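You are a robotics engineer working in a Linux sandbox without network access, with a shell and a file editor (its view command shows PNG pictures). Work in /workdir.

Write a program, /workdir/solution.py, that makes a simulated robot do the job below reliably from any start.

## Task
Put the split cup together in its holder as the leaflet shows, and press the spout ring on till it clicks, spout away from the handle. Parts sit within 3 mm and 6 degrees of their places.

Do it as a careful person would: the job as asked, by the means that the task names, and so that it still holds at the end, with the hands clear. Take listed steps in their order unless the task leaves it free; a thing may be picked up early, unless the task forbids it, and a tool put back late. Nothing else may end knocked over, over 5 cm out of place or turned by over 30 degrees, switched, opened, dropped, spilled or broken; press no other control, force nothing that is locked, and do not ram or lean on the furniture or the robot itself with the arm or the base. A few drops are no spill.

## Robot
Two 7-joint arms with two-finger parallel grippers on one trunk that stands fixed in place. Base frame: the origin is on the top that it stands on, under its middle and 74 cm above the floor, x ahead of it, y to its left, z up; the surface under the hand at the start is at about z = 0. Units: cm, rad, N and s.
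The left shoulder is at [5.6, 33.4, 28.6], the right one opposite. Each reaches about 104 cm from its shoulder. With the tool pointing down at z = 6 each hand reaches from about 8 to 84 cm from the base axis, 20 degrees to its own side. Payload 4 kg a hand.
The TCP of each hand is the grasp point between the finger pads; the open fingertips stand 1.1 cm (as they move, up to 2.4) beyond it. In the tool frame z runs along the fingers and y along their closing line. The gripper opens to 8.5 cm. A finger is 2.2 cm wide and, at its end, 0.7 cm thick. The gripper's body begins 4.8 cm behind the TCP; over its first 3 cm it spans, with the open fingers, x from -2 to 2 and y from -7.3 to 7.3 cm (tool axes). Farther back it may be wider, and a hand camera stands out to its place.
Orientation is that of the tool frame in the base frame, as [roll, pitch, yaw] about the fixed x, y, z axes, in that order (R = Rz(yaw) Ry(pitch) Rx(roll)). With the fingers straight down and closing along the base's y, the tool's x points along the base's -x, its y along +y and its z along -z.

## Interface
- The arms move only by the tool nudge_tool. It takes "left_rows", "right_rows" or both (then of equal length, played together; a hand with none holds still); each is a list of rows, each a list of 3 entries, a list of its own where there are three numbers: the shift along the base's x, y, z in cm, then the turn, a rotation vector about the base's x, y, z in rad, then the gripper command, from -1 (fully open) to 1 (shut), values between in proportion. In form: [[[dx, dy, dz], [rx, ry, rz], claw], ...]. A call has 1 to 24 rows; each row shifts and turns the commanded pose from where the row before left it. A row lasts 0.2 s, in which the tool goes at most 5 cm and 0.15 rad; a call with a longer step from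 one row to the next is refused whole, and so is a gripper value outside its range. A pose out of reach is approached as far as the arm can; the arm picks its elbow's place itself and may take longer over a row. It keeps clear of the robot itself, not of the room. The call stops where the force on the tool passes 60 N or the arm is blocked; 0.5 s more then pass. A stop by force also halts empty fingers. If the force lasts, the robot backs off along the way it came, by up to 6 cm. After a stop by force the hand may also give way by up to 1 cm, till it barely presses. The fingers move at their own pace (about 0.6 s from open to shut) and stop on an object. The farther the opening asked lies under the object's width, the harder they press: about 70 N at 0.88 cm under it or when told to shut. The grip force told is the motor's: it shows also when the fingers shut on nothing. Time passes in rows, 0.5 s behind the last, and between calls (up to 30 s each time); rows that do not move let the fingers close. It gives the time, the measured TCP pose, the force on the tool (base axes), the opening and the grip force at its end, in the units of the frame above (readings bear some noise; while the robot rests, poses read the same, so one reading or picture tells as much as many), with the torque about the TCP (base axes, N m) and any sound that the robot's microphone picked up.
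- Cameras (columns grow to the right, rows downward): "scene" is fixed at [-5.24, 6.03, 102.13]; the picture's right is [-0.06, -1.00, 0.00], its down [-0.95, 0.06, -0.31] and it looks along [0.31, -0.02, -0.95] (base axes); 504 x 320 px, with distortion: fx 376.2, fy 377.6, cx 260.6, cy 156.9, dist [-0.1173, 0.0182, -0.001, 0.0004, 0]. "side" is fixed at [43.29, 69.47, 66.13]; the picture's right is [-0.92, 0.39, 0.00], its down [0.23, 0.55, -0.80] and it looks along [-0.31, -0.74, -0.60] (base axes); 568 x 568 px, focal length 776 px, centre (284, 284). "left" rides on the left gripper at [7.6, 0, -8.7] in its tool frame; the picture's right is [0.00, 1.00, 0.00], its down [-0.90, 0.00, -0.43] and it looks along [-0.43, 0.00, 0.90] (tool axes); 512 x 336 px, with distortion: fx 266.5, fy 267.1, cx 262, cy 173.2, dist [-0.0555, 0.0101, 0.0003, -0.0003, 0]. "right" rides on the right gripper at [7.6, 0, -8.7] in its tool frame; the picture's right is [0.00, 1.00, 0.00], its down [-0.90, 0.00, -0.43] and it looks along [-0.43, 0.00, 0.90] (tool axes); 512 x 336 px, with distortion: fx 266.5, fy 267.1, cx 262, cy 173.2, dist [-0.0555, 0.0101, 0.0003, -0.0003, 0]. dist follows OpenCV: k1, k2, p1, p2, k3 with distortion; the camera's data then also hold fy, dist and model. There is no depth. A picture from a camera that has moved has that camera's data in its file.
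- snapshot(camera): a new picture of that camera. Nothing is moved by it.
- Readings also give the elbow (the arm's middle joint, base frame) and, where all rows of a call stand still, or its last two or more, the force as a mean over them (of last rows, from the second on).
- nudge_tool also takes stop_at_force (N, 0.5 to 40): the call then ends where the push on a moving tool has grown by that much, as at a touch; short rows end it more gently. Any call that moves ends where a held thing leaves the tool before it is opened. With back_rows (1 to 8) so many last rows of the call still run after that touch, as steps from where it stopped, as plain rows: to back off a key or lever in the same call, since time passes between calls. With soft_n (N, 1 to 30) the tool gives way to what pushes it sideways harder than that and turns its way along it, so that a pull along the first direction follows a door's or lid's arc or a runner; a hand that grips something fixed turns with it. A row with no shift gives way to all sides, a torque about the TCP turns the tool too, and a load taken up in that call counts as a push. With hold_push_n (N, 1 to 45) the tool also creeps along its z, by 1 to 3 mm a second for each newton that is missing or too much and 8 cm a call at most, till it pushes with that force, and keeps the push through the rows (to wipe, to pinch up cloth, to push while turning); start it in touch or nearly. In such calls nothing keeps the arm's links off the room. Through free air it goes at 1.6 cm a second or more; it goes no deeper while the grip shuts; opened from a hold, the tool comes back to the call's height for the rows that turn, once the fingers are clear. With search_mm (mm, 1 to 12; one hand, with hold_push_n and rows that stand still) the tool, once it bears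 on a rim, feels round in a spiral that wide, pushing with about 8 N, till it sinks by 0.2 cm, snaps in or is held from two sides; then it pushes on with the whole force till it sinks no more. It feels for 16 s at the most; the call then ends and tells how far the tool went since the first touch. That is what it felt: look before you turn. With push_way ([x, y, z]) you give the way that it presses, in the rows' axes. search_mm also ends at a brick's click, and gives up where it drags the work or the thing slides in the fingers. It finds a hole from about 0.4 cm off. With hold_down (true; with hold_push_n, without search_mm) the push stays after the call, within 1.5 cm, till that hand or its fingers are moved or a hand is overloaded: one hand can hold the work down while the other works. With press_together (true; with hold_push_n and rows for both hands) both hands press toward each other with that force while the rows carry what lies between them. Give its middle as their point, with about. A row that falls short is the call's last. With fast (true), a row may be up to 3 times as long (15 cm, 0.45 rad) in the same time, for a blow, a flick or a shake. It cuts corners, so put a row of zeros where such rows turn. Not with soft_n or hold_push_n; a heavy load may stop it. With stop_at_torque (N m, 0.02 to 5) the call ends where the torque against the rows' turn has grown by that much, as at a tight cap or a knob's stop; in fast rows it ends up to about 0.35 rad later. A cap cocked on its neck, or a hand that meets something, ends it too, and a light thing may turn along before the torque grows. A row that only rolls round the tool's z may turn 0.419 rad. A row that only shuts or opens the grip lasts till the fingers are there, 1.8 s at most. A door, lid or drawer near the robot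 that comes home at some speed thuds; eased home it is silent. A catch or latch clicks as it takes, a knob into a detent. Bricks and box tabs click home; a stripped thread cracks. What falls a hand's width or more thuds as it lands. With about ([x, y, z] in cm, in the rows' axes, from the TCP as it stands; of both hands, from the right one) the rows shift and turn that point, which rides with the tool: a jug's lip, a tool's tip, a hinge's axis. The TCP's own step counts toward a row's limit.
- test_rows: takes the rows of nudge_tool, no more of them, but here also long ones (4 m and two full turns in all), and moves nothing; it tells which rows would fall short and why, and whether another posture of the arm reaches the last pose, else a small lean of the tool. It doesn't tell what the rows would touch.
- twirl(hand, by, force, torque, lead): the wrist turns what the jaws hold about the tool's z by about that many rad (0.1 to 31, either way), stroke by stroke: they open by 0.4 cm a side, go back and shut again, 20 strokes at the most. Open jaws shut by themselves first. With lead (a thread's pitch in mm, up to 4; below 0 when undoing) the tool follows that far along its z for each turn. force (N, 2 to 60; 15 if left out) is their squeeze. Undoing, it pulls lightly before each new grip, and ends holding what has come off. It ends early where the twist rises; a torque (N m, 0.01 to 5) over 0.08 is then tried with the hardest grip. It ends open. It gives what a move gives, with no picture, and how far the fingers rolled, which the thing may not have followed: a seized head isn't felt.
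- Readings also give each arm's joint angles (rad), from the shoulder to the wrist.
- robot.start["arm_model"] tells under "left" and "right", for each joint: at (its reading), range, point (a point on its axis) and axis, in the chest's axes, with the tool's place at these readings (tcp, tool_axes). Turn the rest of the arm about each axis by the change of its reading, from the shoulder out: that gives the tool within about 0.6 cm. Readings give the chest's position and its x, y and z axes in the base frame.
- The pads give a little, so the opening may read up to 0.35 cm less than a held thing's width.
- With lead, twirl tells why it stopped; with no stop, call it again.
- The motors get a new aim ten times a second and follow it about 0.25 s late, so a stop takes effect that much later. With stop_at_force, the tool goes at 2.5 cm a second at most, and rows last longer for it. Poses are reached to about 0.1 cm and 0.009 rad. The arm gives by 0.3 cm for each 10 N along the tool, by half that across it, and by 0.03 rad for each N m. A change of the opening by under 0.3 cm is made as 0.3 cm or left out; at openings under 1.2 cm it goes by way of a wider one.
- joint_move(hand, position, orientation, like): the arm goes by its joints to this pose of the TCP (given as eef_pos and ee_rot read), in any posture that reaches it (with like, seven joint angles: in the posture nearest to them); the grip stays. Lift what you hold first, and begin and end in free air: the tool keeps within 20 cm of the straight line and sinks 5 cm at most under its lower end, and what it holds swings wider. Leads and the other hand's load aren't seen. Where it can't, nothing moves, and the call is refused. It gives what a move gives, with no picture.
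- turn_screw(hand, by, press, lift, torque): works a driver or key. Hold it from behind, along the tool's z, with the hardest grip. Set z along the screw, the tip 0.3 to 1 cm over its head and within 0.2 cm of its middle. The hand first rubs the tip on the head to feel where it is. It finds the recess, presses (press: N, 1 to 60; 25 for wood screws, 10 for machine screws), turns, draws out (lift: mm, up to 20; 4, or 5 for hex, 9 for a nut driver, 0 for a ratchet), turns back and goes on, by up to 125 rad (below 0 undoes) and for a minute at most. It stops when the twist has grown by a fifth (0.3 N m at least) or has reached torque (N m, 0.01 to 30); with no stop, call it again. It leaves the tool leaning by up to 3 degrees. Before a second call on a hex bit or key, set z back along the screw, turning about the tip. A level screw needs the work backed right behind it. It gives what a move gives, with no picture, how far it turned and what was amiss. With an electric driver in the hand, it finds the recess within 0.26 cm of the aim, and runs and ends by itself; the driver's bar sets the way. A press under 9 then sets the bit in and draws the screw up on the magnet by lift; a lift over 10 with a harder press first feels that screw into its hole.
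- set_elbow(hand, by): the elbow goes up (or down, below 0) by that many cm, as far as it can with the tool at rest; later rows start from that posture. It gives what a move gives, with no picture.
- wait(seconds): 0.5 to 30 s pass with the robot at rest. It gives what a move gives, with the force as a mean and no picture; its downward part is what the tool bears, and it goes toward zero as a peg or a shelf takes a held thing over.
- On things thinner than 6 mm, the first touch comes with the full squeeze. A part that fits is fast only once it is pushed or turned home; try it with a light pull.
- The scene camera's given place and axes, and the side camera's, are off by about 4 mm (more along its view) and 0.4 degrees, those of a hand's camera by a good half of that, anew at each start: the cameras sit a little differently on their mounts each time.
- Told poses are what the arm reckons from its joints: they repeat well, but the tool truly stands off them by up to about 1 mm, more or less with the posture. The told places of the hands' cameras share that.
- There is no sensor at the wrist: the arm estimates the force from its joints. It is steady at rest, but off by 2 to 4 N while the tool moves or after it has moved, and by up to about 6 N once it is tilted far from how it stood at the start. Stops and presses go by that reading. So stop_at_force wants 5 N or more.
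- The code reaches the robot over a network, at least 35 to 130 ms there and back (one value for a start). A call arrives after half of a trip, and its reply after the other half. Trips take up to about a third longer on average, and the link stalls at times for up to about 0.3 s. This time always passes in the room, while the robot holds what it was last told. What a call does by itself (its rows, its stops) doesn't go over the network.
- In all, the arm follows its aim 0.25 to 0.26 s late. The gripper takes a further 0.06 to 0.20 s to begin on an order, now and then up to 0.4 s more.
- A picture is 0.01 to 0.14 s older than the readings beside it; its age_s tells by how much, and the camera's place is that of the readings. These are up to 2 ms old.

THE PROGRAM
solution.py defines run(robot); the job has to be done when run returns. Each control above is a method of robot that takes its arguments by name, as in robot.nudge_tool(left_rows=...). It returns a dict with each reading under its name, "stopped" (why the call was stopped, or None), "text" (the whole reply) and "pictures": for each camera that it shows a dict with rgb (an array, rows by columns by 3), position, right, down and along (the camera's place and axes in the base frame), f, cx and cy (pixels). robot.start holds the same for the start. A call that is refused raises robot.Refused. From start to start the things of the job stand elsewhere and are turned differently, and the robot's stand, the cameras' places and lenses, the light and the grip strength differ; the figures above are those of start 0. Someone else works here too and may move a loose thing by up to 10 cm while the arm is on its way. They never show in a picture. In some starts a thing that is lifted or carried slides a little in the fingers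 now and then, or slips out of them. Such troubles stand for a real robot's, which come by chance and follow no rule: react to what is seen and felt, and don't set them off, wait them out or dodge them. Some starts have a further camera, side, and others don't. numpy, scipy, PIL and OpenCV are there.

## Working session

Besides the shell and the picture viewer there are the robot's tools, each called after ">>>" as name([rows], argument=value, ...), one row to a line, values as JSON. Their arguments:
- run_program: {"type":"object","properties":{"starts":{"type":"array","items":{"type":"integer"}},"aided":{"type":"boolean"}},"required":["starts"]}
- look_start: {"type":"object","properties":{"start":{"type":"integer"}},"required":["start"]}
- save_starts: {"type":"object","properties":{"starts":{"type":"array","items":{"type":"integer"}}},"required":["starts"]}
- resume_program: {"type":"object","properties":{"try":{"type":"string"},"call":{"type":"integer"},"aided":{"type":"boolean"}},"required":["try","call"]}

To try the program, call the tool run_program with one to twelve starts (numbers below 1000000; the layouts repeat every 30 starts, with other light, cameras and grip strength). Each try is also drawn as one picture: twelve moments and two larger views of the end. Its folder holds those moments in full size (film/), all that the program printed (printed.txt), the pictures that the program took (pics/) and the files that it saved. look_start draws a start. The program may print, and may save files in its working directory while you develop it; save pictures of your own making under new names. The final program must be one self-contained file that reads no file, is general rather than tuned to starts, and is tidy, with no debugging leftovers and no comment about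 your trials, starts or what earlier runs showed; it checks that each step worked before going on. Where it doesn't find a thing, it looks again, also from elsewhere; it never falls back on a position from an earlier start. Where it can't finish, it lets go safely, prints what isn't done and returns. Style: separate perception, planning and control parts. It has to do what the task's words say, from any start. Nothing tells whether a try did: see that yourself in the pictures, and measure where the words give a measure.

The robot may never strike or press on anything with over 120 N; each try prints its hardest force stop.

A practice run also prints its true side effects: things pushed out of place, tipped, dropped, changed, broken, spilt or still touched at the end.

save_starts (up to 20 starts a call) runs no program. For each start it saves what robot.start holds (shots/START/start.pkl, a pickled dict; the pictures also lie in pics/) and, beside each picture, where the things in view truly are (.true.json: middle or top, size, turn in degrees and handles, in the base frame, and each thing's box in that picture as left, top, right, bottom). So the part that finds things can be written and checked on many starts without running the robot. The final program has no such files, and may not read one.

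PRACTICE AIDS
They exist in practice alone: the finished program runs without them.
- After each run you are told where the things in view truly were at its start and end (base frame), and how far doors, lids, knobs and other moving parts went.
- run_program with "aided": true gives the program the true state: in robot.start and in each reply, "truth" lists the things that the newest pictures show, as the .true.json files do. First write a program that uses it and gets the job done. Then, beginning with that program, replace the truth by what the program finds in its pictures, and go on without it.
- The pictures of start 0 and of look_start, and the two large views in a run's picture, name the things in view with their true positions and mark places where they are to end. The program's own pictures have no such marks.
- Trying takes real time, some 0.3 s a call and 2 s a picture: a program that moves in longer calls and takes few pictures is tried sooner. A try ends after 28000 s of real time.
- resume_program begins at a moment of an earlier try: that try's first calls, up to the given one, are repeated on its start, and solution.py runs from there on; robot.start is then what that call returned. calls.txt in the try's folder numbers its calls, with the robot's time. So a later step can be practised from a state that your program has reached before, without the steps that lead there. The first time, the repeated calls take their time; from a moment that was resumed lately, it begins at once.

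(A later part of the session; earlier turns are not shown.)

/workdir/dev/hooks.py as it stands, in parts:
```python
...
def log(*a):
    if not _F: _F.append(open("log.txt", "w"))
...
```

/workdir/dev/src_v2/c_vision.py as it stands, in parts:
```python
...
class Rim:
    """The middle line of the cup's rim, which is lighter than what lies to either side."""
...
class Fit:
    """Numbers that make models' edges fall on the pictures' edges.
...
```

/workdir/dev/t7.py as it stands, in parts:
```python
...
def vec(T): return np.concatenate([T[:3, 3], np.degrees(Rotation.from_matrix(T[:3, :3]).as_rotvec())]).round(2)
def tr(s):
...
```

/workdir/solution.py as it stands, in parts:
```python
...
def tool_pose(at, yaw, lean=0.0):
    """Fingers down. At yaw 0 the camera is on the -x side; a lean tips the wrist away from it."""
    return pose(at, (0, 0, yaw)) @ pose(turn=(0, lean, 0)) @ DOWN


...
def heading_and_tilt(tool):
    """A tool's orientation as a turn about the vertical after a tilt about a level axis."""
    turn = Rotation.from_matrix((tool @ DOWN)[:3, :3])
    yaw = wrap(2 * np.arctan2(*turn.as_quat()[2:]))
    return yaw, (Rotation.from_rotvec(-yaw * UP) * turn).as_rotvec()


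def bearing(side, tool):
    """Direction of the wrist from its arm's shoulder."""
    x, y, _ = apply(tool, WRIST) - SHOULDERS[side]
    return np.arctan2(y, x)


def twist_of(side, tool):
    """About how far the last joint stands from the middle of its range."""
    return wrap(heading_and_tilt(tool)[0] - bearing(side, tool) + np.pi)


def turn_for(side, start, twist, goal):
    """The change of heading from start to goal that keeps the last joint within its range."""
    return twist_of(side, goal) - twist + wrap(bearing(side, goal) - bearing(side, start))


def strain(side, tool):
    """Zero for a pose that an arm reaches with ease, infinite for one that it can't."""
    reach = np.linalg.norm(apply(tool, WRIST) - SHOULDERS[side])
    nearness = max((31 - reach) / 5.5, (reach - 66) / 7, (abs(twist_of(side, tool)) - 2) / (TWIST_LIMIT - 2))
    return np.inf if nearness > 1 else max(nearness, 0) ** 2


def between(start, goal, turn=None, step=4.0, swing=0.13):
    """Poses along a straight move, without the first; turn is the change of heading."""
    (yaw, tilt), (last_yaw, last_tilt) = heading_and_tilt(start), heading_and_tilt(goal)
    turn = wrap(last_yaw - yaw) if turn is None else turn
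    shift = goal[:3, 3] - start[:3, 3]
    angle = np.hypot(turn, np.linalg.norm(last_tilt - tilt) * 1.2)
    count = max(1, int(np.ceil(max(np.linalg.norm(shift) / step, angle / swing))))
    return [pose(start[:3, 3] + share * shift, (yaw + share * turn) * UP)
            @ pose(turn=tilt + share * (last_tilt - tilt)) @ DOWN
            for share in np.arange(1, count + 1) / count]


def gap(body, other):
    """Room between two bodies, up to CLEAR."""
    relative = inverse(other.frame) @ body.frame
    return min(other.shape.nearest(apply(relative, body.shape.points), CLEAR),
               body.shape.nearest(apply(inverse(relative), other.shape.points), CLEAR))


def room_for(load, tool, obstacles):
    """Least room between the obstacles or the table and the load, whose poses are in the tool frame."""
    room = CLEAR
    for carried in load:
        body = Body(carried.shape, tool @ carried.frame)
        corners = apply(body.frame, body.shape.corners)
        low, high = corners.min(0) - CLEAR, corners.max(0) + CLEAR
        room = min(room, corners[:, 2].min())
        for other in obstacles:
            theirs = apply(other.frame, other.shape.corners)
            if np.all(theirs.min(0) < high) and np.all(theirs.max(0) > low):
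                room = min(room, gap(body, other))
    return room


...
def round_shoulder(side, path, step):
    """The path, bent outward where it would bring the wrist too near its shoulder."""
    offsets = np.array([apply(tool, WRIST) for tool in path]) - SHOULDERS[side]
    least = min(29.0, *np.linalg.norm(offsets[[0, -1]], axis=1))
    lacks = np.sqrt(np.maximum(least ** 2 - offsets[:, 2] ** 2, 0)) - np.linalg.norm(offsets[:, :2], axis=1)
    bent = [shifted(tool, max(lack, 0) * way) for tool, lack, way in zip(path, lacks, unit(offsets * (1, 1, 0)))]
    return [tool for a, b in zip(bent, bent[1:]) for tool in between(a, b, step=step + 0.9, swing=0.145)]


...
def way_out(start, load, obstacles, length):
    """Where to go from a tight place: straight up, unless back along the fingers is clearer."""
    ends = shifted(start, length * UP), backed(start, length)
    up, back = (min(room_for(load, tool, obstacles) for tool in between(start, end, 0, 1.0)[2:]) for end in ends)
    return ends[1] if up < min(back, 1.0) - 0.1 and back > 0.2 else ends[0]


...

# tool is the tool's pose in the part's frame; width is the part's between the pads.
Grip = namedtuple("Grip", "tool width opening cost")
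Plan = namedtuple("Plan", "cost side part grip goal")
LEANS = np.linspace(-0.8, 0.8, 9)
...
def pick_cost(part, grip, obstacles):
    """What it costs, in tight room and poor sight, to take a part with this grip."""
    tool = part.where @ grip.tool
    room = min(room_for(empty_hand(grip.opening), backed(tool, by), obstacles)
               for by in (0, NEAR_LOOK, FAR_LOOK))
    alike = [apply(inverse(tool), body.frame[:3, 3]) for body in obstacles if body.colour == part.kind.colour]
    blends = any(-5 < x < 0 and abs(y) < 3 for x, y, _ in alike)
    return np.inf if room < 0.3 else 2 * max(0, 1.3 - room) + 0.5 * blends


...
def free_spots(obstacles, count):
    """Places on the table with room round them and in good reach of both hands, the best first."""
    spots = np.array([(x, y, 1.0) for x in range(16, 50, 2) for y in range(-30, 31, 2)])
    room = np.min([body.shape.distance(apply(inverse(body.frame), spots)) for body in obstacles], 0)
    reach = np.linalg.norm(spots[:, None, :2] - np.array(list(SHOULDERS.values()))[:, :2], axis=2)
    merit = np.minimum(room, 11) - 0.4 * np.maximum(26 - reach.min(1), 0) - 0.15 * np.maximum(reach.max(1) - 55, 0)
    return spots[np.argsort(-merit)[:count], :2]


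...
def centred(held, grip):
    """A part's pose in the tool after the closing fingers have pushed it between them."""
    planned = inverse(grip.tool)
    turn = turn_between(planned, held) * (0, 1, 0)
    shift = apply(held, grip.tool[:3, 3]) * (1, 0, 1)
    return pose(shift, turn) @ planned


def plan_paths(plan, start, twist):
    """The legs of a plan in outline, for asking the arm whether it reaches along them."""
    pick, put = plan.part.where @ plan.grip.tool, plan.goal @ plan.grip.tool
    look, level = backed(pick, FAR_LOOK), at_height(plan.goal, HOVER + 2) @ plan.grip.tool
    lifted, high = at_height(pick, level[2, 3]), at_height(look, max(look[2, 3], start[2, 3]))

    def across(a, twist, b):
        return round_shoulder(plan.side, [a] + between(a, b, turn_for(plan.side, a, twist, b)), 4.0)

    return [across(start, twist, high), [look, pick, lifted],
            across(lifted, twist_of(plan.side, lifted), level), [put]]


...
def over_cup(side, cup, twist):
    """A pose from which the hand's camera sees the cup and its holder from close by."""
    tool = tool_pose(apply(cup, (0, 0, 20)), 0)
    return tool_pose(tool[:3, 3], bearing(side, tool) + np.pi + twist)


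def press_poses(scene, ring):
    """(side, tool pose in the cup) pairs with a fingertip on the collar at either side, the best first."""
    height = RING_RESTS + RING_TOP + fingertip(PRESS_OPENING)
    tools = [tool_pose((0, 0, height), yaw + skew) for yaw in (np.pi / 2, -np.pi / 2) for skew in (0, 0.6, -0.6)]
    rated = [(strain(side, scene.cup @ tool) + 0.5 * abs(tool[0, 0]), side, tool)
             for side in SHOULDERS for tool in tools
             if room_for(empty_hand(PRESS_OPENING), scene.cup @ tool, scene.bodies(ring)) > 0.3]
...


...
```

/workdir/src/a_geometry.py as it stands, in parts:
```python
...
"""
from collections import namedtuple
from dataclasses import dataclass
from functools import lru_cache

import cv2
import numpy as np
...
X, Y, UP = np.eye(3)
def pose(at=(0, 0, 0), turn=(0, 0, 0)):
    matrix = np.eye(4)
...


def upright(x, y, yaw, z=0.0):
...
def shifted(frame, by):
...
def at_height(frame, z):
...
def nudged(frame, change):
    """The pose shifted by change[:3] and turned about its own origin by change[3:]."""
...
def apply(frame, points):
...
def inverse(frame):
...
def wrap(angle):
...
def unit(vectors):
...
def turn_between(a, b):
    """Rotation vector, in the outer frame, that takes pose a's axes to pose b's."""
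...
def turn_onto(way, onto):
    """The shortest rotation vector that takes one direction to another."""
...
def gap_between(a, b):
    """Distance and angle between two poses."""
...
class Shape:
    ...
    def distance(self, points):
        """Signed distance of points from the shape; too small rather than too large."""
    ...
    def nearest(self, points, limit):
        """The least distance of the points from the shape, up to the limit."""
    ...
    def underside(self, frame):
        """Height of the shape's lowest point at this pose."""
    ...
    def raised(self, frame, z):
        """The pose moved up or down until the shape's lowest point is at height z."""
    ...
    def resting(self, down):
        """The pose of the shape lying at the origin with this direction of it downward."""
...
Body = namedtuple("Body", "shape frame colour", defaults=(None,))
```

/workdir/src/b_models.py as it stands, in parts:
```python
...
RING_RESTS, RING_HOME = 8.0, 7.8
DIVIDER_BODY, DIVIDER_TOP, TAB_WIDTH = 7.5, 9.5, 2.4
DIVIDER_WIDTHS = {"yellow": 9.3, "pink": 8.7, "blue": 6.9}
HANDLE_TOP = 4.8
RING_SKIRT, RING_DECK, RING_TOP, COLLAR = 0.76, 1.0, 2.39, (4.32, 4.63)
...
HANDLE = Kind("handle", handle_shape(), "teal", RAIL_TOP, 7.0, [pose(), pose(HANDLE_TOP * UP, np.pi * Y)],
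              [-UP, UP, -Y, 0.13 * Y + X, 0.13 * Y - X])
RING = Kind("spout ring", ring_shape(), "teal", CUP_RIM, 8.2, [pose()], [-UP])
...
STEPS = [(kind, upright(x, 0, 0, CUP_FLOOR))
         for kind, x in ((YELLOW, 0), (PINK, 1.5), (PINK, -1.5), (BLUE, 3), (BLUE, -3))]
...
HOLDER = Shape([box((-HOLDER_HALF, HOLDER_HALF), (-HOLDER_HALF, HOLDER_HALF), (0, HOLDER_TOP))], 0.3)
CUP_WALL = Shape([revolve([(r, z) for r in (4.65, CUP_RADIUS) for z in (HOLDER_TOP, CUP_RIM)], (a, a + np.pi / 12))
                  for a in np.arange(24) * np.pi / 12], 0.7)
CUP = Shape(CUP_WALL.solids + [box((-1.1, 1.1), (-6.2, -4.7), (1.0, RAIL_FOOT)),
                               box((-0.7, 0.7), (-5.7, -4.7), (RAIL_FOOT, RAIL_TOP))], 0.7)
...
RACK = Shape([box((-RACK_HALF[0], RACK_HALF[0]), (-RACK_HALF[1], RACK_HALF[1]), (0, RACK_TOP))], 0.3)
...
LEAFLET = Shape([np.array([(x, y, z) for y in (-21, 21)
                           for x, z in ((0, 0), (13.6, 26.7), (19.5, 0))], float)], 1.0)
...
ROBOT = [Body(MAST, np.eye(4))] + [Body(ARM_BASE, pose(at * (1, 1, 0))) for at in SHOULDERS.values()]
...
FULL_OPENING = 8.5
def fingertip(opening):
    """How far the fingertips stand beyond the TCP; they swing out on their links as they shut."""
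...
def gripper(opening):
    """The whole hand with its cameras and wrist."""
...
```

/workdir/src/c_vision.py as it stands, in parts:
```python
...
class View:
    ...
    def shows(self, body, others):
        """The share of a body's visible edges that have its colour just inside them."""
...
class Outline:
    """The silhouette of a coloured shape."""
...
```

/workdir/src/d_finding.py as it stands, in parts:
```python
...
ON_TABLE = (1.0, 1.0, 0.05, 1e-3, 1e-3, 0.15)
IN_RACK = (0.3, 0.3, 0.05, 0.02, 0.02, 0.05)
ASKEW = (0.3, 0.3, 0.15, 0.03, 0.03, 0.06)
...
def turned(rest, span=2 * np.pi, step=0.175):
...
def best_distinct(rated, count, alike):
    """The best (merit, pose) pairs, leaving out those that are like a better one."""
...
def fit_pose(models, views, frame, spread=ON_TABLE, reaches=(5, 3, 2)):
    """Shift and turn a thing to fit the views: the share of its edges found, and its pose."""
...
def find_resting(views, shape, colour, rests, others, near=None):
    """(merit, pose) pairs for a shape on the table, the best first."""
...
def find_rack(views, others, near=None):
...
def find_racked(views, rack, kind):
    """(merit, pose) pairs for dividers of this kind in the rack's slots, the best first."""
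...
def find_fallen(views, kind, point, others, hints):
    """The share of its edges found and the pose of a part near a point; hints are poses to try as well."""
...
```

View /workdir/v/m.png

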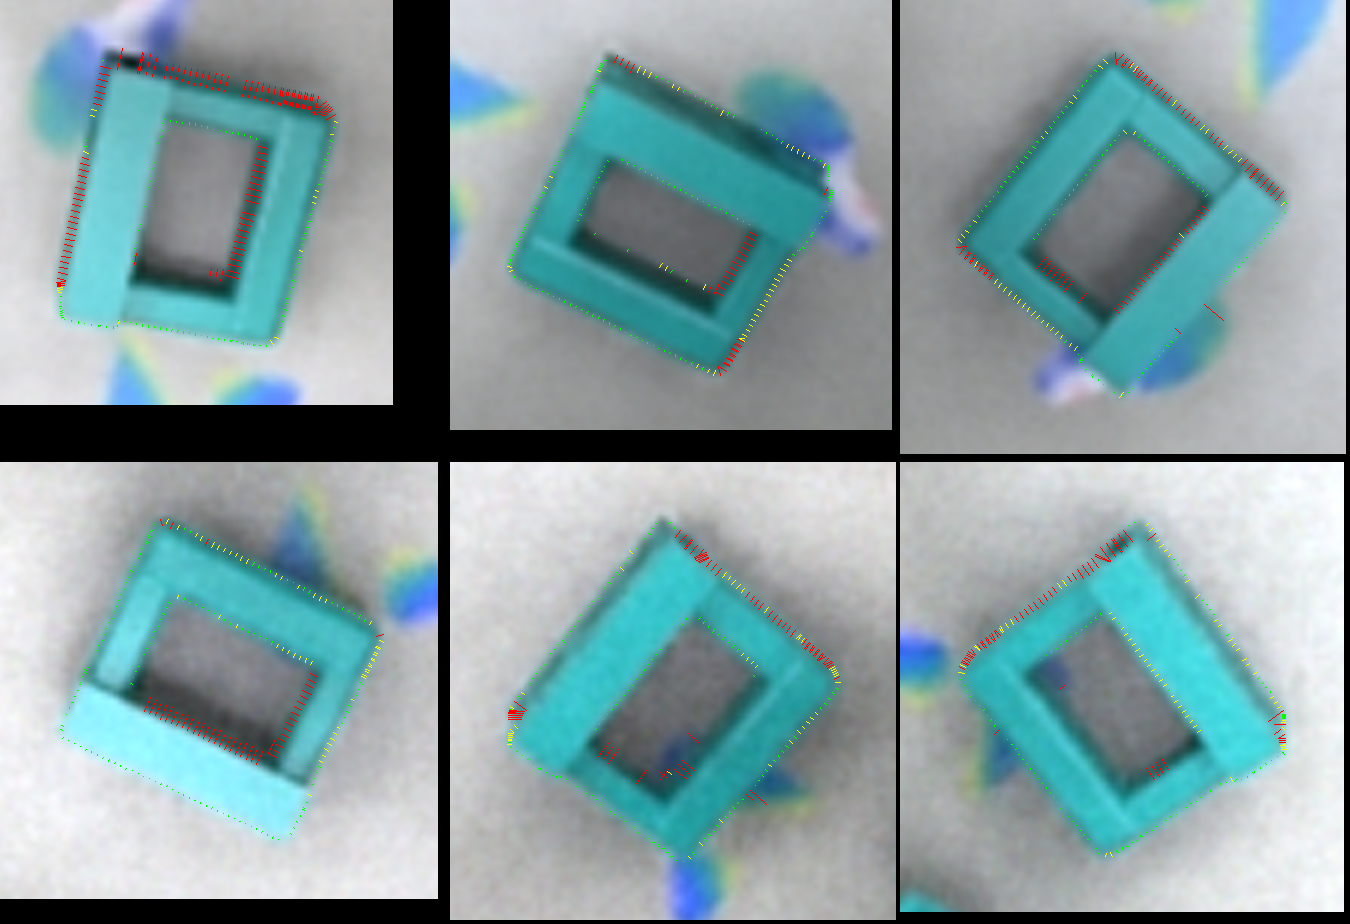

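```bash
cd /workdir && cat >> src/d_finding.py <<'E'


def settled(kind, frame):
    """The pose set down flat on the table, or None if it is far from any way of resting there."""
    for down in kind.downs:
        turn = turn_onto(frame[:3, :3] @ unit(down), -UP)
        if np.linalg.norm(turn) < 0.1 and kind.shape.underside(frame) < 0.5:
            middle = pose(apply(frame, kind.shape.middle))
            return kind.shape.raised(middle @ pose(turn=turn) @ inverse(middle) @ frame, 0)
    return None
E
cat > src/e_scene.py <<'E'


# --- What is known about the table. ----------------------------------------------------

# How far the cup may seem to shift and turn between views, and a part in the tool's axes.
CUP_PLAY = (0.08, 0.08, 0.08, 0.002, 0.002, 0.004)
GRIP_PLAY = (0.2, 0.08, 0.5, 0.02, 0.06, 0.05)

# Ways in which a part may have moved in the fingers: how far down, and round the closing line.
SLIDES = [(0, 0), (0.7, 0), (1.4, 0), (0, 0.12), (0, -0.12), (0, 0.25), (0, -0.25)]


@dataclass(eq=False)
class Part:
    """play tells how the part stands; where is None while it is in a hand or has not been found."""
    kind: Kind
    play: tuple
    where: np.ndarray = None
    placed: bool = False

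    def lose(self):
        self.where, self.play, self.placed = None, ASKEW, False


class Scene:
    def __init__(self):
        self.leaflet = self.cup = self.rack = None
        self.parts = [Part(kind, IN_RACK if kind in DIVIDERS else ON_TABLE) for kind, _ in STEPS]

    def bodies(self, *without):
        """All that is known to stand about, but for the given parts and shapes."""
        things = [Body(LEAFLET, self.leaflet), Body(HOLDER, self.cup, "wood"), Body(CUP, self.cup),
                  Body(RACK, self.rack, "wood")]
        things += [Body(part.kind.shape, part.where, part.kind.colour)
                   for part in self.parts if part not in without]
        return ROBOT + [body for body in things if body.frame is not None and body.shape not in without]

    def loose(self, kind=None):
        return [part for part in self.parts if not part.placed and kind in (None, part.kind)]

    def find_parts(self, views):
        """Find the rack, the dividers in it and the parts that rest on the table; others count as lost."""
        rack = find_rack(views, self.bodies(RACK, *self.loose()))
        self.rack = self.rack if rack is None else rack
        for kind in DIVIDERS if self.rack is not None else []:
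            parts = sorted(self.loose(kind), key=lambda part: part.play is not IN_RACK)
            for part, (merit, frame) in zip(parts, find_racked(views, self.rack, kind) if parts else []):
                if merit > (0.12 if part.play is IN_RACK else 0.45):
                    part.where, part.play = frame, IN_RACK
                elif part.play is IN_RACK:
                    part.lose()
        for part in reversed(self.loose()):
            if part.play is not IN_RACK:
                merit, part.where = self._search(part, views) if part.play is ON_TABLE else (0, None)
                if merit < 0.3:
                    part.lose()

    def _search(self, part, views, near=None):
        """Look for a part that rests as it did, but may have been shifted and turned."""
        kind = part.kind
        rest = np.eye(4) if part.where is None else shifted(part.where, part.where[:3, 3] * (-1, -1, 0))
        found = find_resting(views, kind.shape, kind.colour, turned(rest), self.bodies(part), near)
        return found[0] if found else (0.0, None)

    def find_lost(self, part, views, point, hints):
        """Look for a part near a point, lying any way round; False if it is not there."""
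        kind, others = part.kind, self.bodies(part)
        merit, frame = find_fallen(views, kind, point, others, hints)
        if merit < 0.4:
            return False
        part.where, part.play = frame, ASKEW
        rest = settled(kind, frame)
        if rest is not None:
            part.where, part.play = fit_pose([Outline(kind.shape, kind.colour, others)], views, rest)[1], ON_TABLE
        log("FOUND", kind.name, round(float(merit), 2), vec(part.where), "flat" if rest is not None else "askew")  # DEV
        return True

    def follow_part(self, part, view, search):
        """Bring a part's pose up to date from a close view; False if it is not seen there."""
        model = Outline(part.kind.shape, part.kind.colour, self.bodies(part))
        fits = [fit_pose([model], [view], part.where, part.play, (8, 5, 3, 2, 2))]
        if search and part.play is ON_TABLE and fits[0][0] < 0.6:
            fits.append(self._search(part, [view], part.where[:3, 3]))
        merit, frame = max(fits, key=lambda pair: pair[0])
        log("FOLLOW", part.kind.name, [round(float(m), 2) for m, _ in fits], vec(frame), "was", vec(part.where))  # DEV
        if merit > 0.33:
            part.where = frame
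        return merit > 0.33

    def sight_held(self, view, cup, kind, held, opening):
        """One view of a held part over the cup: the cup's pose, the part's pose in the tool, whether
        the holder stands where it should, and whether the part was seen."""
        pivot = pose((0, 0, fingertip(opening) - 0.6))
        others = self.bodies(HOLDER) + [Body(kind.shape, view.tool @ held)]
        rim_others = [body for body in others if body.shape is not CUP]
        models = [Outline(HOLDER, "wood", others), Rim(rim_others),
                  Outline(kind.shape, kind.colour, self.bodies(CUP))]

        def place(x):
            moved = cup @ pose(x[:3], x[3:6])
            slid = view.tool @ pivot @ pose(x[6:9], x[9:]) @ inverse(pivot) @ held
            return [(moved, view.camera), (moved, view.camera), (slid, view.camera)]

        fit = None
        for slide, swing in SLIDES:
            start = np.concatenate([np.zeros(6), -slide * view.tool[2, :3], swing * Y])
            other = Fit([(model, view) for model in models], place, CUP_PLAY + GRIP_PLAY, start=start)
            if fit is None or other.support[2] > fit.support[2] + 0.03:
                fit = other
            if fit.support[2] > 0.8:
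                break
        log("AIM", vec(inverse(fit.places[0][0]) @ fit.places[2][0]), "x", fit.x, fit.support.round(2), fit.count, slide, swing)  # DEV
        in_place = fit.expected[0] < 40 or fit.support[:2].max() > 0.3
        return fit.places[0][0], inverse(view.tool) @ fit.places[2][0], in_place, fit.support[2] > 0.33

    def sight_placed(self, part, view, frame):
        """Whether the view shows a part at this pose on the cup."""
        others = self.bodies(part, CUP) + [Body(CUP_WALL, self.cup)]
        share = view.shows(Body(part.kind.shape, frame, part.kind.colour), others)
        log("PLACED", part.kind.name, round(share, 2))  # DEV
        return share > 0.55
E
cat > src/f_planning.py <<'E'


# =====================================================================================
# Planning
# =====================================================================================

DOWN = np.diag([-1.0, 1.0, -1.0, 1.0])
WRIST = (0, 0, -31.0)
TWIST_LIMIT, TILT_LIMIT = 2.75, 1.0
CLEAR = 3.0
FAR_LOOK, NEAR_LOOK, HOVER = 10.0, 3.5, 12.5


def tool_pose(at, yaw, lean=0.0):
    """Fingers down. At yaw 0 the camera is on the -x side; a lean tips the wrist away from it."""
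    return pose(at, (0, 0, yaw)) @ pose(turn=(0, lean, 0)) @ DOWN


def backed(tool, by):
    moved = tool.copy()
    moved[:3, 3] -= by * tool[:3, 2]
    return moved


PARKED = {"left": tool_pose((32, 42, 38), np.pi), "right": tool_pose((32, -42, 38), np.pi)}

# Two rounds of places from which the hand cameras see the whole table.
STATIONS = [[("right", tool_pose((26, -32, 38), np.pi / 2)), ("right", tool_pose((38, -8, 38), np.pi, 0.2)),
             ("left", tool_pose((26, 28, 38), -np.pi / 2)), ("left", tool_pose((24, 8, 38), np.pi))],
            [("left", tool_pose((42, 22, 38), np.pi, 0.2)), ("left", tool_pose((16, 10, 38), -np.pi / 2)),
             ("right", tool_pose((42, -26, 38), np.pi, 0.2)), ("right", tool_pose((16, -12, 38), np.pi / 2)),
             ("right", tool_pose((30, 0, 38), np.pi / 2))]]


# --- Ways for a hand. ------------------------------------------------------------------

def heading(tool):
    return np.arctan2(-tool[1, 0] - tool[0, 1], tool[1, 1] - tool[0, 0])


def tilt_of(tool):
    return np.arccos(min(1.0, max(-1.0, -tool[2, 2])))


def heading_and_tilt(tool):
    """A tool's orientation as a turn about the vertical after a tilt about a level axis."""
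    yaw = heading(tool)
    return yaw, Rotation.from_matrix((upright(0, 0, -yaw) @ tool @ DOWN)[:3, :3]).as_rotvec()


def bearing(side, tool):
    """Direction of the wrist from its arm's shoulder."""
    x, y, _ = apply(tool, WRIST) - SHOULDERS[side]
    return np.arctan2(y, x)


def twist_of(side, tool):
    """About how far the last joint stands from the middle of its range."""
    return wrap(heading(tool) - bearing(side, tool) + np.pi)


def turn_for(side, start, twist, goal):
    """The change of heading from start to goal that keeps the last joint within its range."""
    return twist_of(side, goal) - twist + wrap(bearing(side, goal) - bearing(side, start))


def strain(side, tool):
    """Zero for a pose that an arm reaches with ease, infinite for one that it can't."""
    reach = np.linalg.norm(apply(tool, WRIST) - SHOULDERS[side])
    nearness = max((31 - reach) / 5.5, (reach - 66) / 7, (abs(twist_of(side, tool)) - 2) / (TWIST_LIMIT - 2))
    return np.inf if nearness > 1 else max(nearness, 0) ** 2


def effort(side, tool):
    """What it costs an arm, in tilt and strain, to come to a pose along its fingers."""
    tilt = tilt_of(tool)
    if tilt > TILT_LIMIT:
        return np.inf
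    return 2 * tilt ** 2 + strain(side, tool) + strain(side, backed(tool, FAR_LOOK))


def between(start, goal, turn=None, step=4.0, swing=0.13):
    """Poses along a straight move, without the first; turn is the change of heading."""
    (yaw, tilt), (last_yaw, last_tilt) = heading_and_tilt(start), heading_and_tilt(goal)
    turn = wrap(last_yaw - yaw) if turn is None else turn
    shift = goal[:3, 3] - start[:3, 3]
    angle = np.hypot(turn, np.linalg.norm(last_tilt - tilt) * 1.2)
    count = max(1, int(np.ceil(max(np.linalg.norm(shift) / step, angle / swing))))
    return [pose(start[:3, 3] + share * shift, (yaw + share * turn) * UP)
            @ pose(turn=tilt + share * (last_tilt - tilt)) @ DOWN
            for share in np.arange(1, count + 1) / count]


def gap(body, other):
    """Room between two bodies, up to CLEAR."""
    relative = inverse(other.frame) @ body.frame
    return min(other.shape.nearest(apply(relative, body.shape.points), CLEAR),
               body.shape.nearest(apply(inverse(relative), other.shape.points), CLEAR))


def room_for(load, tool, obstacles):
    """Least room between the obstacles or the table and the load, whose poses are in the tool frame."""
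    room = CLEAR
    for carried in load:
        body = Body(carried.shape, tool @ carried.frame)
        corners = apply(body.frame, body.shape.corners)
        low, high = corners.min(0) - CLEAR, corners.max(0) + CLEAR
        room = min(room, corners[:, 2].min())
        for other in obstacles:
            theirs = apply(other.frame, other.shape.corners)
            if np.all(theirs.min(0) < high) and np.all(theirs.max(0) > low):
                room = min(room, gap(body, other))
    return room


def empty_hand(opening):
    return [Body(gripper(opening), np.eye(4))]


def round_shoulder(side, path, step):
    """The path, bent outward where it would bring the wrist too near its shoulder."""
    offsets = np.array([apply(tool, WRIST) for tool in path]) - SHOULDERS[side]
    least = min(29.0, *np.linalg.norm(offsets[[0, -1]], axis=1))
    lacks = np.sqrt(np.maximum(least ** 2 - offsets[:, 2] ** 2, 0)) - np.linalg.norm(offsets[:, :2], axis=1)
    bent = [shifted(tool, max(lack, 0) * way) for tool, lack, way in zip(path, lacks, unit(offsets * (1, 1, 0)))]
    return [tool for a, b in zip(bent, bent[1:]) for tool in between(a, b, step=step + 0.9, swing=0.145)]


def routes(side, start, twist, goal, load, obstacles, step):
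    """Ways from start to goal that keep clear of the obstacles: level ones first, then sloping ones."""
    turn = turn_for(side, start, twist, goal)
    ends = min(room_for(load, start, obstacles), room_for(load, goal, obstacles))
    low, high = sorted((start[2, 3], goal[2, 3]))
    heights = [high + rise for rise in (0, 4, 8, 13, 19, 26, 34) if high + rise < 50]
    for height in heights[:2] + list(np.arange(high - 6, low - 5, -6)) + heights[2:]:
        first, last = (at_height(tool, max(height, tool[2, 3])) for tool in (start, goal))
        across = round_shoulder(side, [first] + between(first, last, turn, step), step)
        if any(room_for(load, tool, obstacles) < 1.5 for tool in [first] + across):
            continue
        rise, fall = (between(a, b, 0, step) if abs(a[2, 3] - b[2, 3]) > 0.01 else []
                      for a, b in ((start, first), (last, goal)))
        if all(room_for(load, tool, obstacles) >= min(ends, 1.0) - 0.3 for tool in rise + fall):
            yield rise + across + fall


def way_out(start, load, obstacles, length):
    """Where to go from a tight place: straight up, unless back along the fingers is clearer."""
    ends = shifted(start, length * UP), backed(start, length)
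    up, back = (min(room_for(load, tool, obstacles) for tool in between(start, end, 0, 1.0)[2:]) for end in ends)
    return ends[1] if up < min(back, 1.0) - 0.1 and back > 0.2 else ends[0]


# --- Grips. ----------------------------------------------------------------------------

# tool is the tool's pose in the part's frame; width is the part's between the pads. From that
# pose the open fingers feel their way on by up to feel, until they touch what the part lies on.
Grip = namedtuple("Grip", "tool width opening cost feel", defaults=(0.0, 0.0))
LEANS = np.linspace(-0.8, 0.8, 9)
LET_GO = 1.0


def swung(way, axis, angle):
    return Rotation.from_rotvec(angle * axis).apply(way)


def pinches(point, way, across, depth, width, *more):
    """Grips, with the camera on either side, that come along way, close along across and whose
    fingertips reach by depth past the point."""
    grips = []
    for closing in (across, -across):
        tool = pose(point)
        tool[:3, :3] = np.column_stack([np.cross(closing, way), closing, way])
        grips.append(Grip(backed(tool, fingertip(width) - depth), width, *more))
    return grips


def skims(point, down, across, lean, width, opening, cost):
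    """Grips of a part lying with the direction down on a top, which the fingertips touch at the point."""
    way = swung(down, across, lean)
    along_tip = swung(way, across, np.sign(lean) * np.pi / 2) * abs(np.sign(lean))
    slant = 1 / np.cos(lean)
    return pinches(point + 1.1 * along_tip, way, across, -0.45 * slant, width, opening, cost, 0.85 * slant)


def divider_grips(width):
    """Grips that suit the cup, by the edges of the tab, and further ones for moving the divider."""
    final, others = [], []
    for lean in LEANS[4:]:
        final += pinches((0, 0, 8.25 + 0.4 * lean), swung(-UP, Y, lean), Y, 0.55, TAB_WIDTH, 4.2)
    for lean in (0.7, 0.8, 0.9):
        final += skims((0.15, 0, 8.6), X, Y, lean, TAB_WIDTH, 4.2, 0.5)
    for lean in (-0.8, -0.4, 0, 0.4, 0.8):
        others += skims((0.15, 0, 8.9 - 0.4 * abs(lean)), X, Y, lean, TAB_WIDTH, 4.2, 0.5)
        for y in np.array([-1, 1]) * max(2.7, width / 2 - 1.3):
            others += skims((0.15, y, DIVIDER_BODY / 2), X, UP, lean, DIVIDER_BODY, FULL_OPENING, 0.7)
        if width < DIVIDER_BODY:
            for z in (1.5, 3.75, 6.0):
                others += skims((0.15, 0, z), X, Y, lean, width, FULL_OPENING, 0.3)
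        for y, z in [(y, z) for y in (-1, 0, 1) for z in (-1, 0, 1) if y or z]:
            point = (0, y * (width / 2 - 0.9), 8.6 if (y, z) == (0, 1) else 3.75 + 2.85 * z)
            others += pinches(point, swung(unit(-y * Y - z * UP), X, lean), X, 0.7, 0.3, 2.2)
    return final, others


def handle_grips():
    """Grips that suit the rail, across the loop, and further ones for moving the handle."""
    final, others = [], []
    for opening in (4.0, 2.8):
        for lean in LEANS:
            final += pinches((0, 0.7 + 0.6 * abs(lean), 4.2), swung(-UP, X, lean), X, 2.4 - abs(lean),
                             1.45, opening, (4 - opening) / 3)
        for lean in (-0.7, -0.35, 0):
            others += pinches((0, 1.2, 2.4), swung(-Y, X, lean), X, 1.0, 1.45, opening, (4 - opening) / 3)
    for lean in LEANS:
        others += pinches((0, 0, 3.6), swung(-UP, Y, lean), Y, 1.6 - 0.6 * abs(lean), 4.38, 6.2)
        others += pinches((0, -1.6, 4.0), swung(-UP, X, lean), X, 1.0, 2.2, 3.8, 0.3)
    for lean in LEANS[::2]:
        for across, width in ((Y, 4.38), (UP, HANDLE_TOP)):
            others += skims((0.6, 0, 2.4), X, across, lean, width, width + 1.8, 0.2)
    return final, others


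def ring_grips():
    """Grips of the collar's wall."""
    final = []
    for angle in np.linspace(-2.4, 2.4, 13):
        out = swung(Y, UP, angle)
        for lean in LEANS[1:-1]:
            final += pinches(4.48 * out + (1.8 + 0.7 * abs(lean)) * UP, swung(-UP, out, lean), out, 0.6,
                             0.4, 2.2, 0.3 * abs(angle))
    return final, []


def with_twins(kind, grips):
    return [grip._replace(tool=twin @ grip.tool) for grip in grips for twin in kind.twins]


_GRIPS = {**{kind: divider_grips(DIVIDER_WIDTHS[kind.colour]) for kind in DIVIDERS},
          HANDLE: handle_grips(), RING: ring_grips()}
FINAL_GRIPS = {kind: with_twins(kind, final) for kind, (final, _) in _GRIPS.items()}
ALL_GRIPS = {kind: with_twins(kind, final + others) for kind, (final, others) in _GRIPS.items()}


def centred(held, grip):
    """A part's pose in the tool after the closing fingers have pushed it between them."""
    planned = inverse(grip.tool)
    turn = turn_between(planned, held) * (0, 1, 0)
    shift = apply(held, grip.tool[:3, 3]) * (1, 0, 1)
    return pose(shift, turn) @ planned


# --- Plans: which hand takes which part how, and where to. -----------------------------

Plan = namedtuple("Plan", "cost side part grip goal")


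def direct_plans(part, goal):
    """Plans that bring a part to its goal in one grip, rated by the arm's effort alone."""
    found = []
    for grip in FINAL_GRIPS[part.kind]:
        for side in SHOULDERS:
            cost = grip.cost + effort(side, part.where @ grip.tool)
            if np.isfinite(cost):
                found += [Plan(cost + effort(side, end @ grip.tool), side, part, grip, end)
                          for end in (goal @ twin for twin in part.kind.twins)]
    return [plan for plan in found if np.isfinite(plan.cost)]


def free_spots(obstacles, count):
    """Places on the table with room round them and in good reach of both hands, the best first."""
    spots = np.array([(x, y, 1.0) for x in range(14, 54, 2) for y in range(-44, 45, 2)])
    room = np.min([body.shape.distance(apply(inverse(body.frame), spots)) for body in obstacles], 0)
    reach = np.linalg.norm(spots[:, None, :2] - np.array(list(SHOULDERS.values()))[:, :2], axis=2)
    merit = np.minimum(room, 11) - 0.4 * np.maximum(28 - reach.min(1), 0) - 0.06 * np.maximum(reach.max(1) - 55, 0)
    best = best_distinct(zip(merit, spots), count, lambda a, b: np.linalg.norm(a - b) < 14)
    return [(0.5 * (best[0][0] - merit), spot) for merit, spot in best]


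def resting_places(scene, part, goal):
    """(cost, pose) pairs for a part on free places of the table; the cost is that of going on from there."""
    places = []
    for cost, (x, y, _) in free_spots(scene.bodies(part), 3):
        for down in part.kind.downs:
            for rest in turned(part.kind.shape.resting(down), step=np.pi / 4):
                there = Part(part.kind, ON_TABLE, shifted(rest, (x, y, 0)))
                places.append((cost + min([plan.cost for plan in direct_plans(there, goal)] + [8.0]), there.where))
    return places


def put_downs(side, part, grip, places):
    """Plans to lay a held part on one of the places, or as near to its attitude as the hand can tilt."""
    found = []
    for cost, rest in places:
        tool = rest @ grip.tool
        excess = max(0.0, tilt_of(tool) - 0.85)
        if excess < 0.8:
            if excess:
                tipped = nudged(tool, np.concatenate([np.zeros(3), excess * unit(turn_onto(tool[:3, 2], -UP))]))
                rest = part.kind.shape.raised(tipped @ inverse(grip.tool), 0)
                tool = rest @ grip.tool
            lift = max(0.0, -gripper(grip.width).underside(tool)) * UP
            found.append(Plan(cost + 3 * excess + effort(side, tool), side, part, grip, shifted(rest, lift)))
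    return [plan for plan in found if np.isfinite(plan.cost)]


def staging_plans(part, places):
    """Plans that bring a part to a place from which it can be taken anew."""
    found = []
    for grip in ALL_GRIPS[part.kind]:
        for side in SHOULDERS:
            cost = grip.cost + effort(side, part.where @ grip.tool)
            if np.isfinite(cost):
                best = sorted(put_downs(side, part, grip, places), key=lambda plan: plan.cost)[:4]
                found += [plan._replace(cost=plan.cost + cost) for plan in best]
    return found


def pick_cost(part, grip, obstacles, least=0.25):
    """What it costs, in tight room and poor sight, to take a part with this grip."""
    tool, room = part.where @ grip.tool, CLEAR
    for by in (0, NEAR_LOOK / 2, NEAR_LOOK, FAR_LOOK):
        room = min(room, room_for(empty_hand(grip.opening), backed(tool, by), obstacles))
        if room < least:
            return np.inf
    alike = [apply(inverse(tool), body.frame[:3, 3]) for body in obstacles if body.colour == part.kind.colour]
    blends = any(-5 < x < 0 and abs(y) < 3 for x, y, _ in alike)
    return 2 * max(0, 1.3 - room) + 0.5 * blends


def has_room_at_goal(plan, obstacles):
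    """A part held by its very edge may be let go a little above its place."""
    tool = shifted(plan.goal @ plan.grip.tool, (0.3 + plan.grip.feel / 2) * UP)
    return room_for(empty_hand(plan.grip.width + LET_GO), tool, obstacles) > 0.1


def clear_plans(scene, candidates, failed):
    """The plans that have room at both ends, the best first; failed lists (side, tool pose) of failed picks."""
    queue = sorted((plan.cost, n, False, plan) for n, plan in enumerate(candidates))
    picks = {}
    while queue:
        cost, n, checked, plan = heapq.heappop(queue)
        if checked:
            yield plan._replace(cost=cost)
            continue
        obstacles, key = scene.bodies(plan.part), (plan.part, id(plan.grip))
        if key not in picks:
            picks[key] = pick_cost(plan.part, plan.grip, obstacles)
        if np.isfinite(picks[key]) and has_room_at_goal(plan, obstacles):
            tool = plan.part.where @ plan.grip.tool
            repeats = sum(side == plan.side and np.all(np.less(gap_between(tool, other), (3, 0.3)))
                          for side, other in failed)
            heapq.heappush(queue, (cost + picks[key] + 1.5 * repeats, n, True, plan))


def plan_paths(plan, start, twist):
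    """The legs of a plan in outline, for asking the arm whether it reaches along them."""
    pick, put = plan.part.where @ plan.grip.tool, plan.goal @ plan.grip.tool
    look, level = backed(pick, FAR_LOOK), plan.part.kind.shape.raised(plan.goal, HOVER + 2) @ plan.grip.tool
    lifted, high = at_height(pick, level[2, 3]), at_height(look, max(look[2, 3], start[2, 3] - 12))

    def across(a, twist, b):
        return round_shoulder(plan.side, [a] + between(a, b, turn_for(plan.side, a, twist, b)), 4.0)

    return [across(start, twist, high), [look, pick, lifted],
            across(lifted, twist_of(plan.side, lifted), level), [put]]


# --- Poses for looking and pressing. ---------------------------------------------------

PRESS_OPENING = 8.3


def over_cup(side, cup, twist):
    """A pose from which the hand's camera sees the cup and its holder from close by."""
    tool = tool_pose(apply(cup, (0, 0, 20)), 0)
    return tool_pose(tool[:3, 3], bearing(side, tool) + np.pi + twist)


def round_point(point, obstacles):
    """(side, tool pose) pairs from which the hand cameras see a point on the table from three sides."""
    stations = []
    for yaw in (0, 2.1, 4.2):
        tools = [(abs(skew) + height / 10 - back / 10, upright(*point[:2], yaw + skew) @ tool_pose((-back, 0, height), 0))
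                 for skew in (0, 0.6, -0.6) for height in (22, 30) for back in (8, 0)]
        rated = sorted(((cost + 2 * strain(side, tool), side, tool) for cost, tool in tools for side in SHOULDERS),
                       key=lambda row: row[0])
        stations += islice(((side, tool) for cost, side, tool in rated if np.isfinite(cost)
                            and room_for(empty_hand(FULL_OPENING), tool, obstacles) > 2), 1)
    return sorted(stations, key=lambda station: (station[0], twist_of(*station)))


def press_poses(scene, ring):
    """(side, tool pose in the cup) pairs with a fingertip on the collar at either side, the best first."""
    height = RING_RESTS + RING_TOP + fingertip(PRESS_OPENING)
    tools = [tool_pose((0, 0, height), yaw + skew) for yaw in (np.pi / 2, -np.pi / 2) for skew in (0, 0.6, -0.6)]
    rated = [(strain(side, scene.cup @ tool) + 0.5 * abs(tool[0, 0]), side, tool)
             for side in SHOULDERS for tool in tools
             if room_for(empty_hand(PRESS_OPENING), scene.cup @ tool, scene.bodies(ring)) > 0.3]
    return [(side, tool) for cost, side, tool in sorted(rated, key=lambda row: row[0]) if np.isfinite(cost)]
E
python3 - <<'E'
def sub(p,*pairs):
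    s=open(p).read()
    for a,b in pairs:
        assert s.count(a)==1,(p,a,s.count(a))
        s=s.replace(a,b)
    open(p,'w').write(s)
sub('/workdir/src/a_geometry.py',("from collections import namedtuple\n","import heapq\nfrom collections import namedtuple\n"),("from functools import lru_cache\n","from functools import lru_cache\nfrom itertools import islice\n"))
E
cat > dev/t9.py <<'E'
from t7 import *
def scene_of(s):
    T=tr(s); sc=Scene(); sc.leaflet=T['leaflet']; sc.cup=T['cup']; sc.rack=T.get('rack')
    dv=list(T['div'])
    for p in sc.parts:
        if p.kind is HANDLE: p.where=T['handle']
        elif p.kind is RING: p.where=T['ring']
        else:
            k=[i for i,(c,_) in enumerate(dv) if c==p.kind.colour]
            if k: p.where=dv.pop(k[0])[1]
    return sc
def desc(p): return '%s%.1f/t%.1f,%.1f/w%.1f%s'%(p.side[0],p.cost,tilt_of(p.part.where@p.grip.tool),tilt_of(p.goal@p.grip.tool),p.grip.width,'f' if p.grip.feel else '')
def solve(sc,parts,goal,depth=3):
    out=[]
    for _ in range(depth):
        p=next(clear_plans(sc,[q for part in parts for q in direct_plans(part,goal)],[]),None)
        if p: out.append(desc(p)); p.part.where=p.goal; p.part.placed=True; return out
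        p=next(clear_plans(sc,staging_plans(parts[0],resting_places(sc,parts[0],goal)),[]),None)
        if not p: break
        out.append('S'+desc(p)+str(apply(p.goal,p.part.kind.shape.middle).round().astype(int))); k=p.part.kind
        d=min(k.downs,key=lambda d:(p.goal[:3,:3]@unit(d))[2]); fr=nudged(p.goal,np.r_[0,0,0,turn_onto(p.goal[:3,:3]@unit(d),-UP)])
        p.part.where=k.shape.raised(fr,0)
    parts[0].placed=True; parts[0].where=goal
    return out+['NONE']
if __name__=='__main__':
  for s in map(int,sys.argv[1:]):
    sc=scene_of(s); out=[]; t=time.time()
    for kind,goal in STEPS:
        parts=[p for p in sc.loose(kind) if p.where is not None]
        out.append('>'.join(solve(sc,parts,sc.cup@goal)) if parts else '-')
    print(s,' '.join(out),round(time.time()-t,1),flush=True)
E
cd dev; python3 t9.py $(seq 0 29)
```

```text
0 l0.0/t0.0,0.0/w2.4 r0.0/t0.0,0.0/w2.4 l0.0/t0.0,0.0/w2.4 r0.0/t0.0,0.0/w2.4 r0.0/t0.0,0.0/w2.4 r0.0/t0.0,0.0/w1.4 l0.2/t0.0,0.0/w0.4 0.4
1 l0.0/t0.0,0.0/w2.4 l0.0/t0.0,0.0/w2.4 r0.1/t0.0,0.0/w2.4 r0.1/t0.0,0.0/w2.4 r0.1/t0.0,0.0/w2.4 l2.7/t0.2,0.2/w1.4 l0.2/t0.0,0.0/w0.4 0.3
2 r0.0/t0.0,0.0/w2.4 r0.0/t0.0,0.0/w2.4 r0.0/t0.0,0.0/w2.4 r0.0/t0.0,0.0/w2.4 r0.0/t0.0,0.0/w2.4 Sr2.4/t0.4,0.4/w4.4[ 36 -30   2]>r0.0/t0.0,0.0/w1.4 l0.4/t0.0,0.0/w0.4 2.8
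3 l0.0/t0.0,0.0/w2.4 l0.0/t0.0,0.0/w2.4 l0.0/t0.0,0.0/w2.4 l0.0/t0.0,0.0/w2.4 l0.0/t0.0,0.0/w2.4 l0.0/t0.0,0.0/w1.4 l0.3/t0.0,0.0/w0.4 0.2
4 r0.0/t0.0,0.0/w2.4 r0.0/t0.0,0.0/w2.4 l0.0/t0.0,0.0/w2.4 r0.0/t0.0,0.0/w2.4 r0.0/t0.0,0.0/w2.4 r2.6/t0.2,0.2/w1.4 r0.2/t0.0,0.0/w0.4 0.3
5 r0.0/t0.0,0.0/w2.4 r0.0/t0.0,0.0/w2.4 l0.0/t0.0,0.0/w2.4 r0.0/t0.0,0.0/w2.4 r0.0/t0.0,0.0/w2.4 l2.1/t0.0,0.0/w1.4 l0.2/t0.0,0.0/w0.4 0.4
6 l0.2/t0.2,0.2/w2.4 r0.2/t0.2,0.2/w2.4 l0.2/t0.2,0.2/w2.4 r0.4/t0.0,0.0/w2.4 r0.1/t0.0,0.0/w2.4 l0.0/t0.0,0.0/w1.4 r0.4/t0.0,0.0/w0.4 0.2
7 l0.0/t0.0,0.0/w2.4 l0.0/t0.0,0.0/w2.4 l0.0/t0.0,0.0/w2.4 r0.1/t0.0,0.0/w2.4 l0.2/t0.2,0.2/w2.4 r0.0/t0.0,0.0/w1.4 l0.4/t0.0,0.0/w0.4 0.2
8 r0.0/t0.0,0.0/w2.4 r0.0/t0.0,0.0/w2.4 r0.0/t0.0,0.0/w2.4 r0.0/t0.0,0.0/w2.4 r0.0/t0.0,0.0/w2.4 l0.0/t0.0,0.0/w1.4 l0.2/t0.0,0.0/w0.4 0.2
9 r0.2/t0.2,0.2/w2.4 r0.2/t0.2,0.2/w2.4 l0.2/t0.2,0.2/w2.4 r0.0/t0.0,0.0/w2.4 r0.1/t0.0,0.0/w2.4 l0.0/t0.0,0.0/w1.4 l0.2/t0.0,0.0/w0.4 0.2
10 l0.0/t0.0,0.0/w2.4 l0.0/t0.0,0.0/w2.4 l0.0/t0.0,0.0/w2.4 r0.0/t0.0,0.0/w2.4 r0.0/t0.0,0.0/w2.4 l0.0/t0.0,0.0/w1.4 l0.2/t0.0,0.0/w0.4 0.2
11 l0.2/t0.2,0.2/w2.4 l0.0/t0.0,0.0/w2.4 l0.2/t0.2,0.2/w2.4 r0.3/t0.2,0.2/w2.4 r0.4/t0.2,0.2/w2.4 l1.8/t0.4,0.4/w1.4 r0.2/t0.0,0.0/w0.4 0.2
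12 r0.0/t0.0,0.0/w2.4 r0.0/t0.0,0.0/w2.4 r0.0/t0.0,0.0/w2.4 r0.2/t0.2,0.2/w2.4 r0.0/t0.0,0.0/w2.4 l3.4/t0.4,0.4/w1.4 l0.2/t0.0,0.0/w0.4 0.3
13 r0.0/t0.0,0.0/w2.4 r0.0/t0.0,0.0/w2.4 r0.0/t0.0,0.0/w2.4 r0.1/t0.0,0.0/w2.4 r0.2/t0.2,0.2/w2.4 Sr0.0/t0.0,0.0/w4.4[ 52 -30   2]>r0.0/t0.0,0.0/w1.4 l0.2/t0.0,0.0/w0.4 2.2
14 l0.0/t0.0,0.0/w2.4 l0.0/t0.0,0.0/w2.4 l0.0/t0.0,0.0/w2.4 r0.0/t0.0,0.0/w2.4 r0.0/t0.0,0.0/w2.4 r0.0/t0.0,0.0/w1.4 l0.2/t0.0,0.0/w0.4 0.1
15 r0.0/t0.0,0.0/w2.4 r0.0/t0.0,0.0/w2.4 r0.1/t0.0,0.0/w2.4 r0.0/t0.0,0.0/w2.4 r0.0/t0.0,0.0/w2.4 l1.0/t0.4,0.4/w1.4 r0.2/t0.0,0.0/w0.4 0.3
16 r0.0/t0.0,0.0/w2.4 r0.0/t0.0,0.0/w2.4 l0.0/t0.0,0.0/w2.4 r0.0/t0.0,0.0/w2.4 r0.0/t0.0,0.0/w2.4 l0.4/t0.0,0.0/w1.4 l0.4/t0.0,0.0/w0.4 0.2
17 r0.0/t0.0,0.0/w2.4 r0.0/t0.0,0.0/w2.4 r0.1/t0.0,0.0/w2.4 r0.0/t0.0,0.0/w2.4 r0.0/t0.0,0.0/w2.4 l0.0/t0.0,0.0/w1.4 r0.2/t0.0,0.0/w0.4 0.1
18 l0.0/t0.0,0.0/w2.4 l0.0/t0.0,0.0/w2.4 l0.0/t0.0,0.0/w2.4 r0.2/t0.0,0.0/w2.4 l0.1/t0.0,0.0/w2.4 l1.8/t0.0,0.0/w1.4 l0.3/t0.0,0.0/w0.4 0.4
19 l0.0/t0.0,0.0/w2.4 l0.0/t0.0,0.0/w2.4 l0.0/t0.0,0.0/w2.4 r0.0/t0.0,0.0/w2.4 l0.0/t0.0,0.0/w2.4 r0.0/t0.0,0.0/w1.4 r0.2/t0.0,0.0/w0.4 0.2
20 r0.0/t0.0,0.0/w2.4 r0.0/t0.0,0.0/w2.4 l0.0/t0.0,0.0/w2.4 r0.0/t0.0,0.0/w2.4 r0.0/t0.0,0.0/w2.4 r0.3/t0.0,0.0/w1.4 r0.2/t0.0,0.0/w0.4 0.2
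21 l0.2/t0.2,0.2/w2.4 r0.2/t0.2,0.2/w2.4 l0.2/t0.2,0.2/w2.4 r0.0/t0.0,0.0/w2.4 r0.1/t0.0,0.0/w2.4 r0.0/t0.0,0.0/w1.4 r0.3/t0.0,0.0/w0.4 0.1
22 r0.0/t0.0,0.0/w2.4 r0.0/t0.0,0.0/w2.4 r0.0/t0.0,0.0/w2.4 r0.0/t0.0,0.0/w2.4 r0.0/t0.0,0.0/w2.4 l0.2/t0.2,0.2/w1.4 r0.2/t0.0,0.0/w0.4 0.2
23 l0.0/t0.0,0.0/w2.4 r0.0/t0.0,0.0/w2.4 l0.0/t0.0,0.0/w2.4 r0.0/t0.0,0.0/w2.4 r0.0/t0.0,0.0/w2.4 l0.0/t0.0,0.0/w1.4 l0.2/t0.0,0.0/w0.4 0.1
24 l0.0/t0.0,0.0/w2.4 r0.0/t0.0,0.0/w2.4 l0.0/t0.0,0.0/w2.4 r0.0/t0.0,0.0/w2.4 r0.0/t0.0,0.0/w2.4 l0.0/t0.0,0.0/w1.4 l0.2/t0.0,0.0/w0.4 0.1
25 l0.0/t0.0,0.0/w2.4 l0.0/t0.0,0.0/w2.4 l0.0/t0.0,0.0/w2.4 r0.0/t0.0,0.0/w2.4 r0.0/t0.0,0.0/w2.4 l0.0/t0.0,0.0/w1.4 l0.2/t0.0,0.0/w0.4 0.1
26 r0.0/t0.0,0.0/w2.4 r0.0/t0.0,0.0/w2.4 r0.0/t0.0,0.0/w2.4 r0.0/t0.0,0.0/w2.4 r0.0/t0.0,0.0/w2.4 l0.0/t0.0,0.0/w1.4 l0.3/t0.0,0.0/w0.4 0.2
27 r0.0/t0.0,0.0/w2.4 r0.0/t0.0,0.0/w2.4 r0.0/t0.0,0.0/w2.4 r0.0/t0.0,0.0/w2.4 r0.0/t0.0,0.0/w2.4 r0.0/t0.0,0.0/w1.4 l0.2/t0.0,0.0/w0.4 0.1
28 r0.0/t0.0,0.0/w2.4 r0.0/t0.0,0.0/w2.4 r0.0/t0.0,0.0/w2.4 r0.0/t0.0,0.0/w2.4 r0.0/t0.0,0.0/w2.4 l0.2/t0.2,0.2/w1.4 l0.2/t0.0,0.0/w0.4 0.2
29 l0.0/t0.0,0.0/w2.4 r0.0/t0.0,0.0/w2.4 l0.0/t0.0,0.0/w2.4 r0.0/t0.0,0.0/w2.4 r0.0/t0.0,0.0/w2.4 l0.2/t0.2,0.2/w1.4 r0.2/t0.0,0.0/w0.4 0.1
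```

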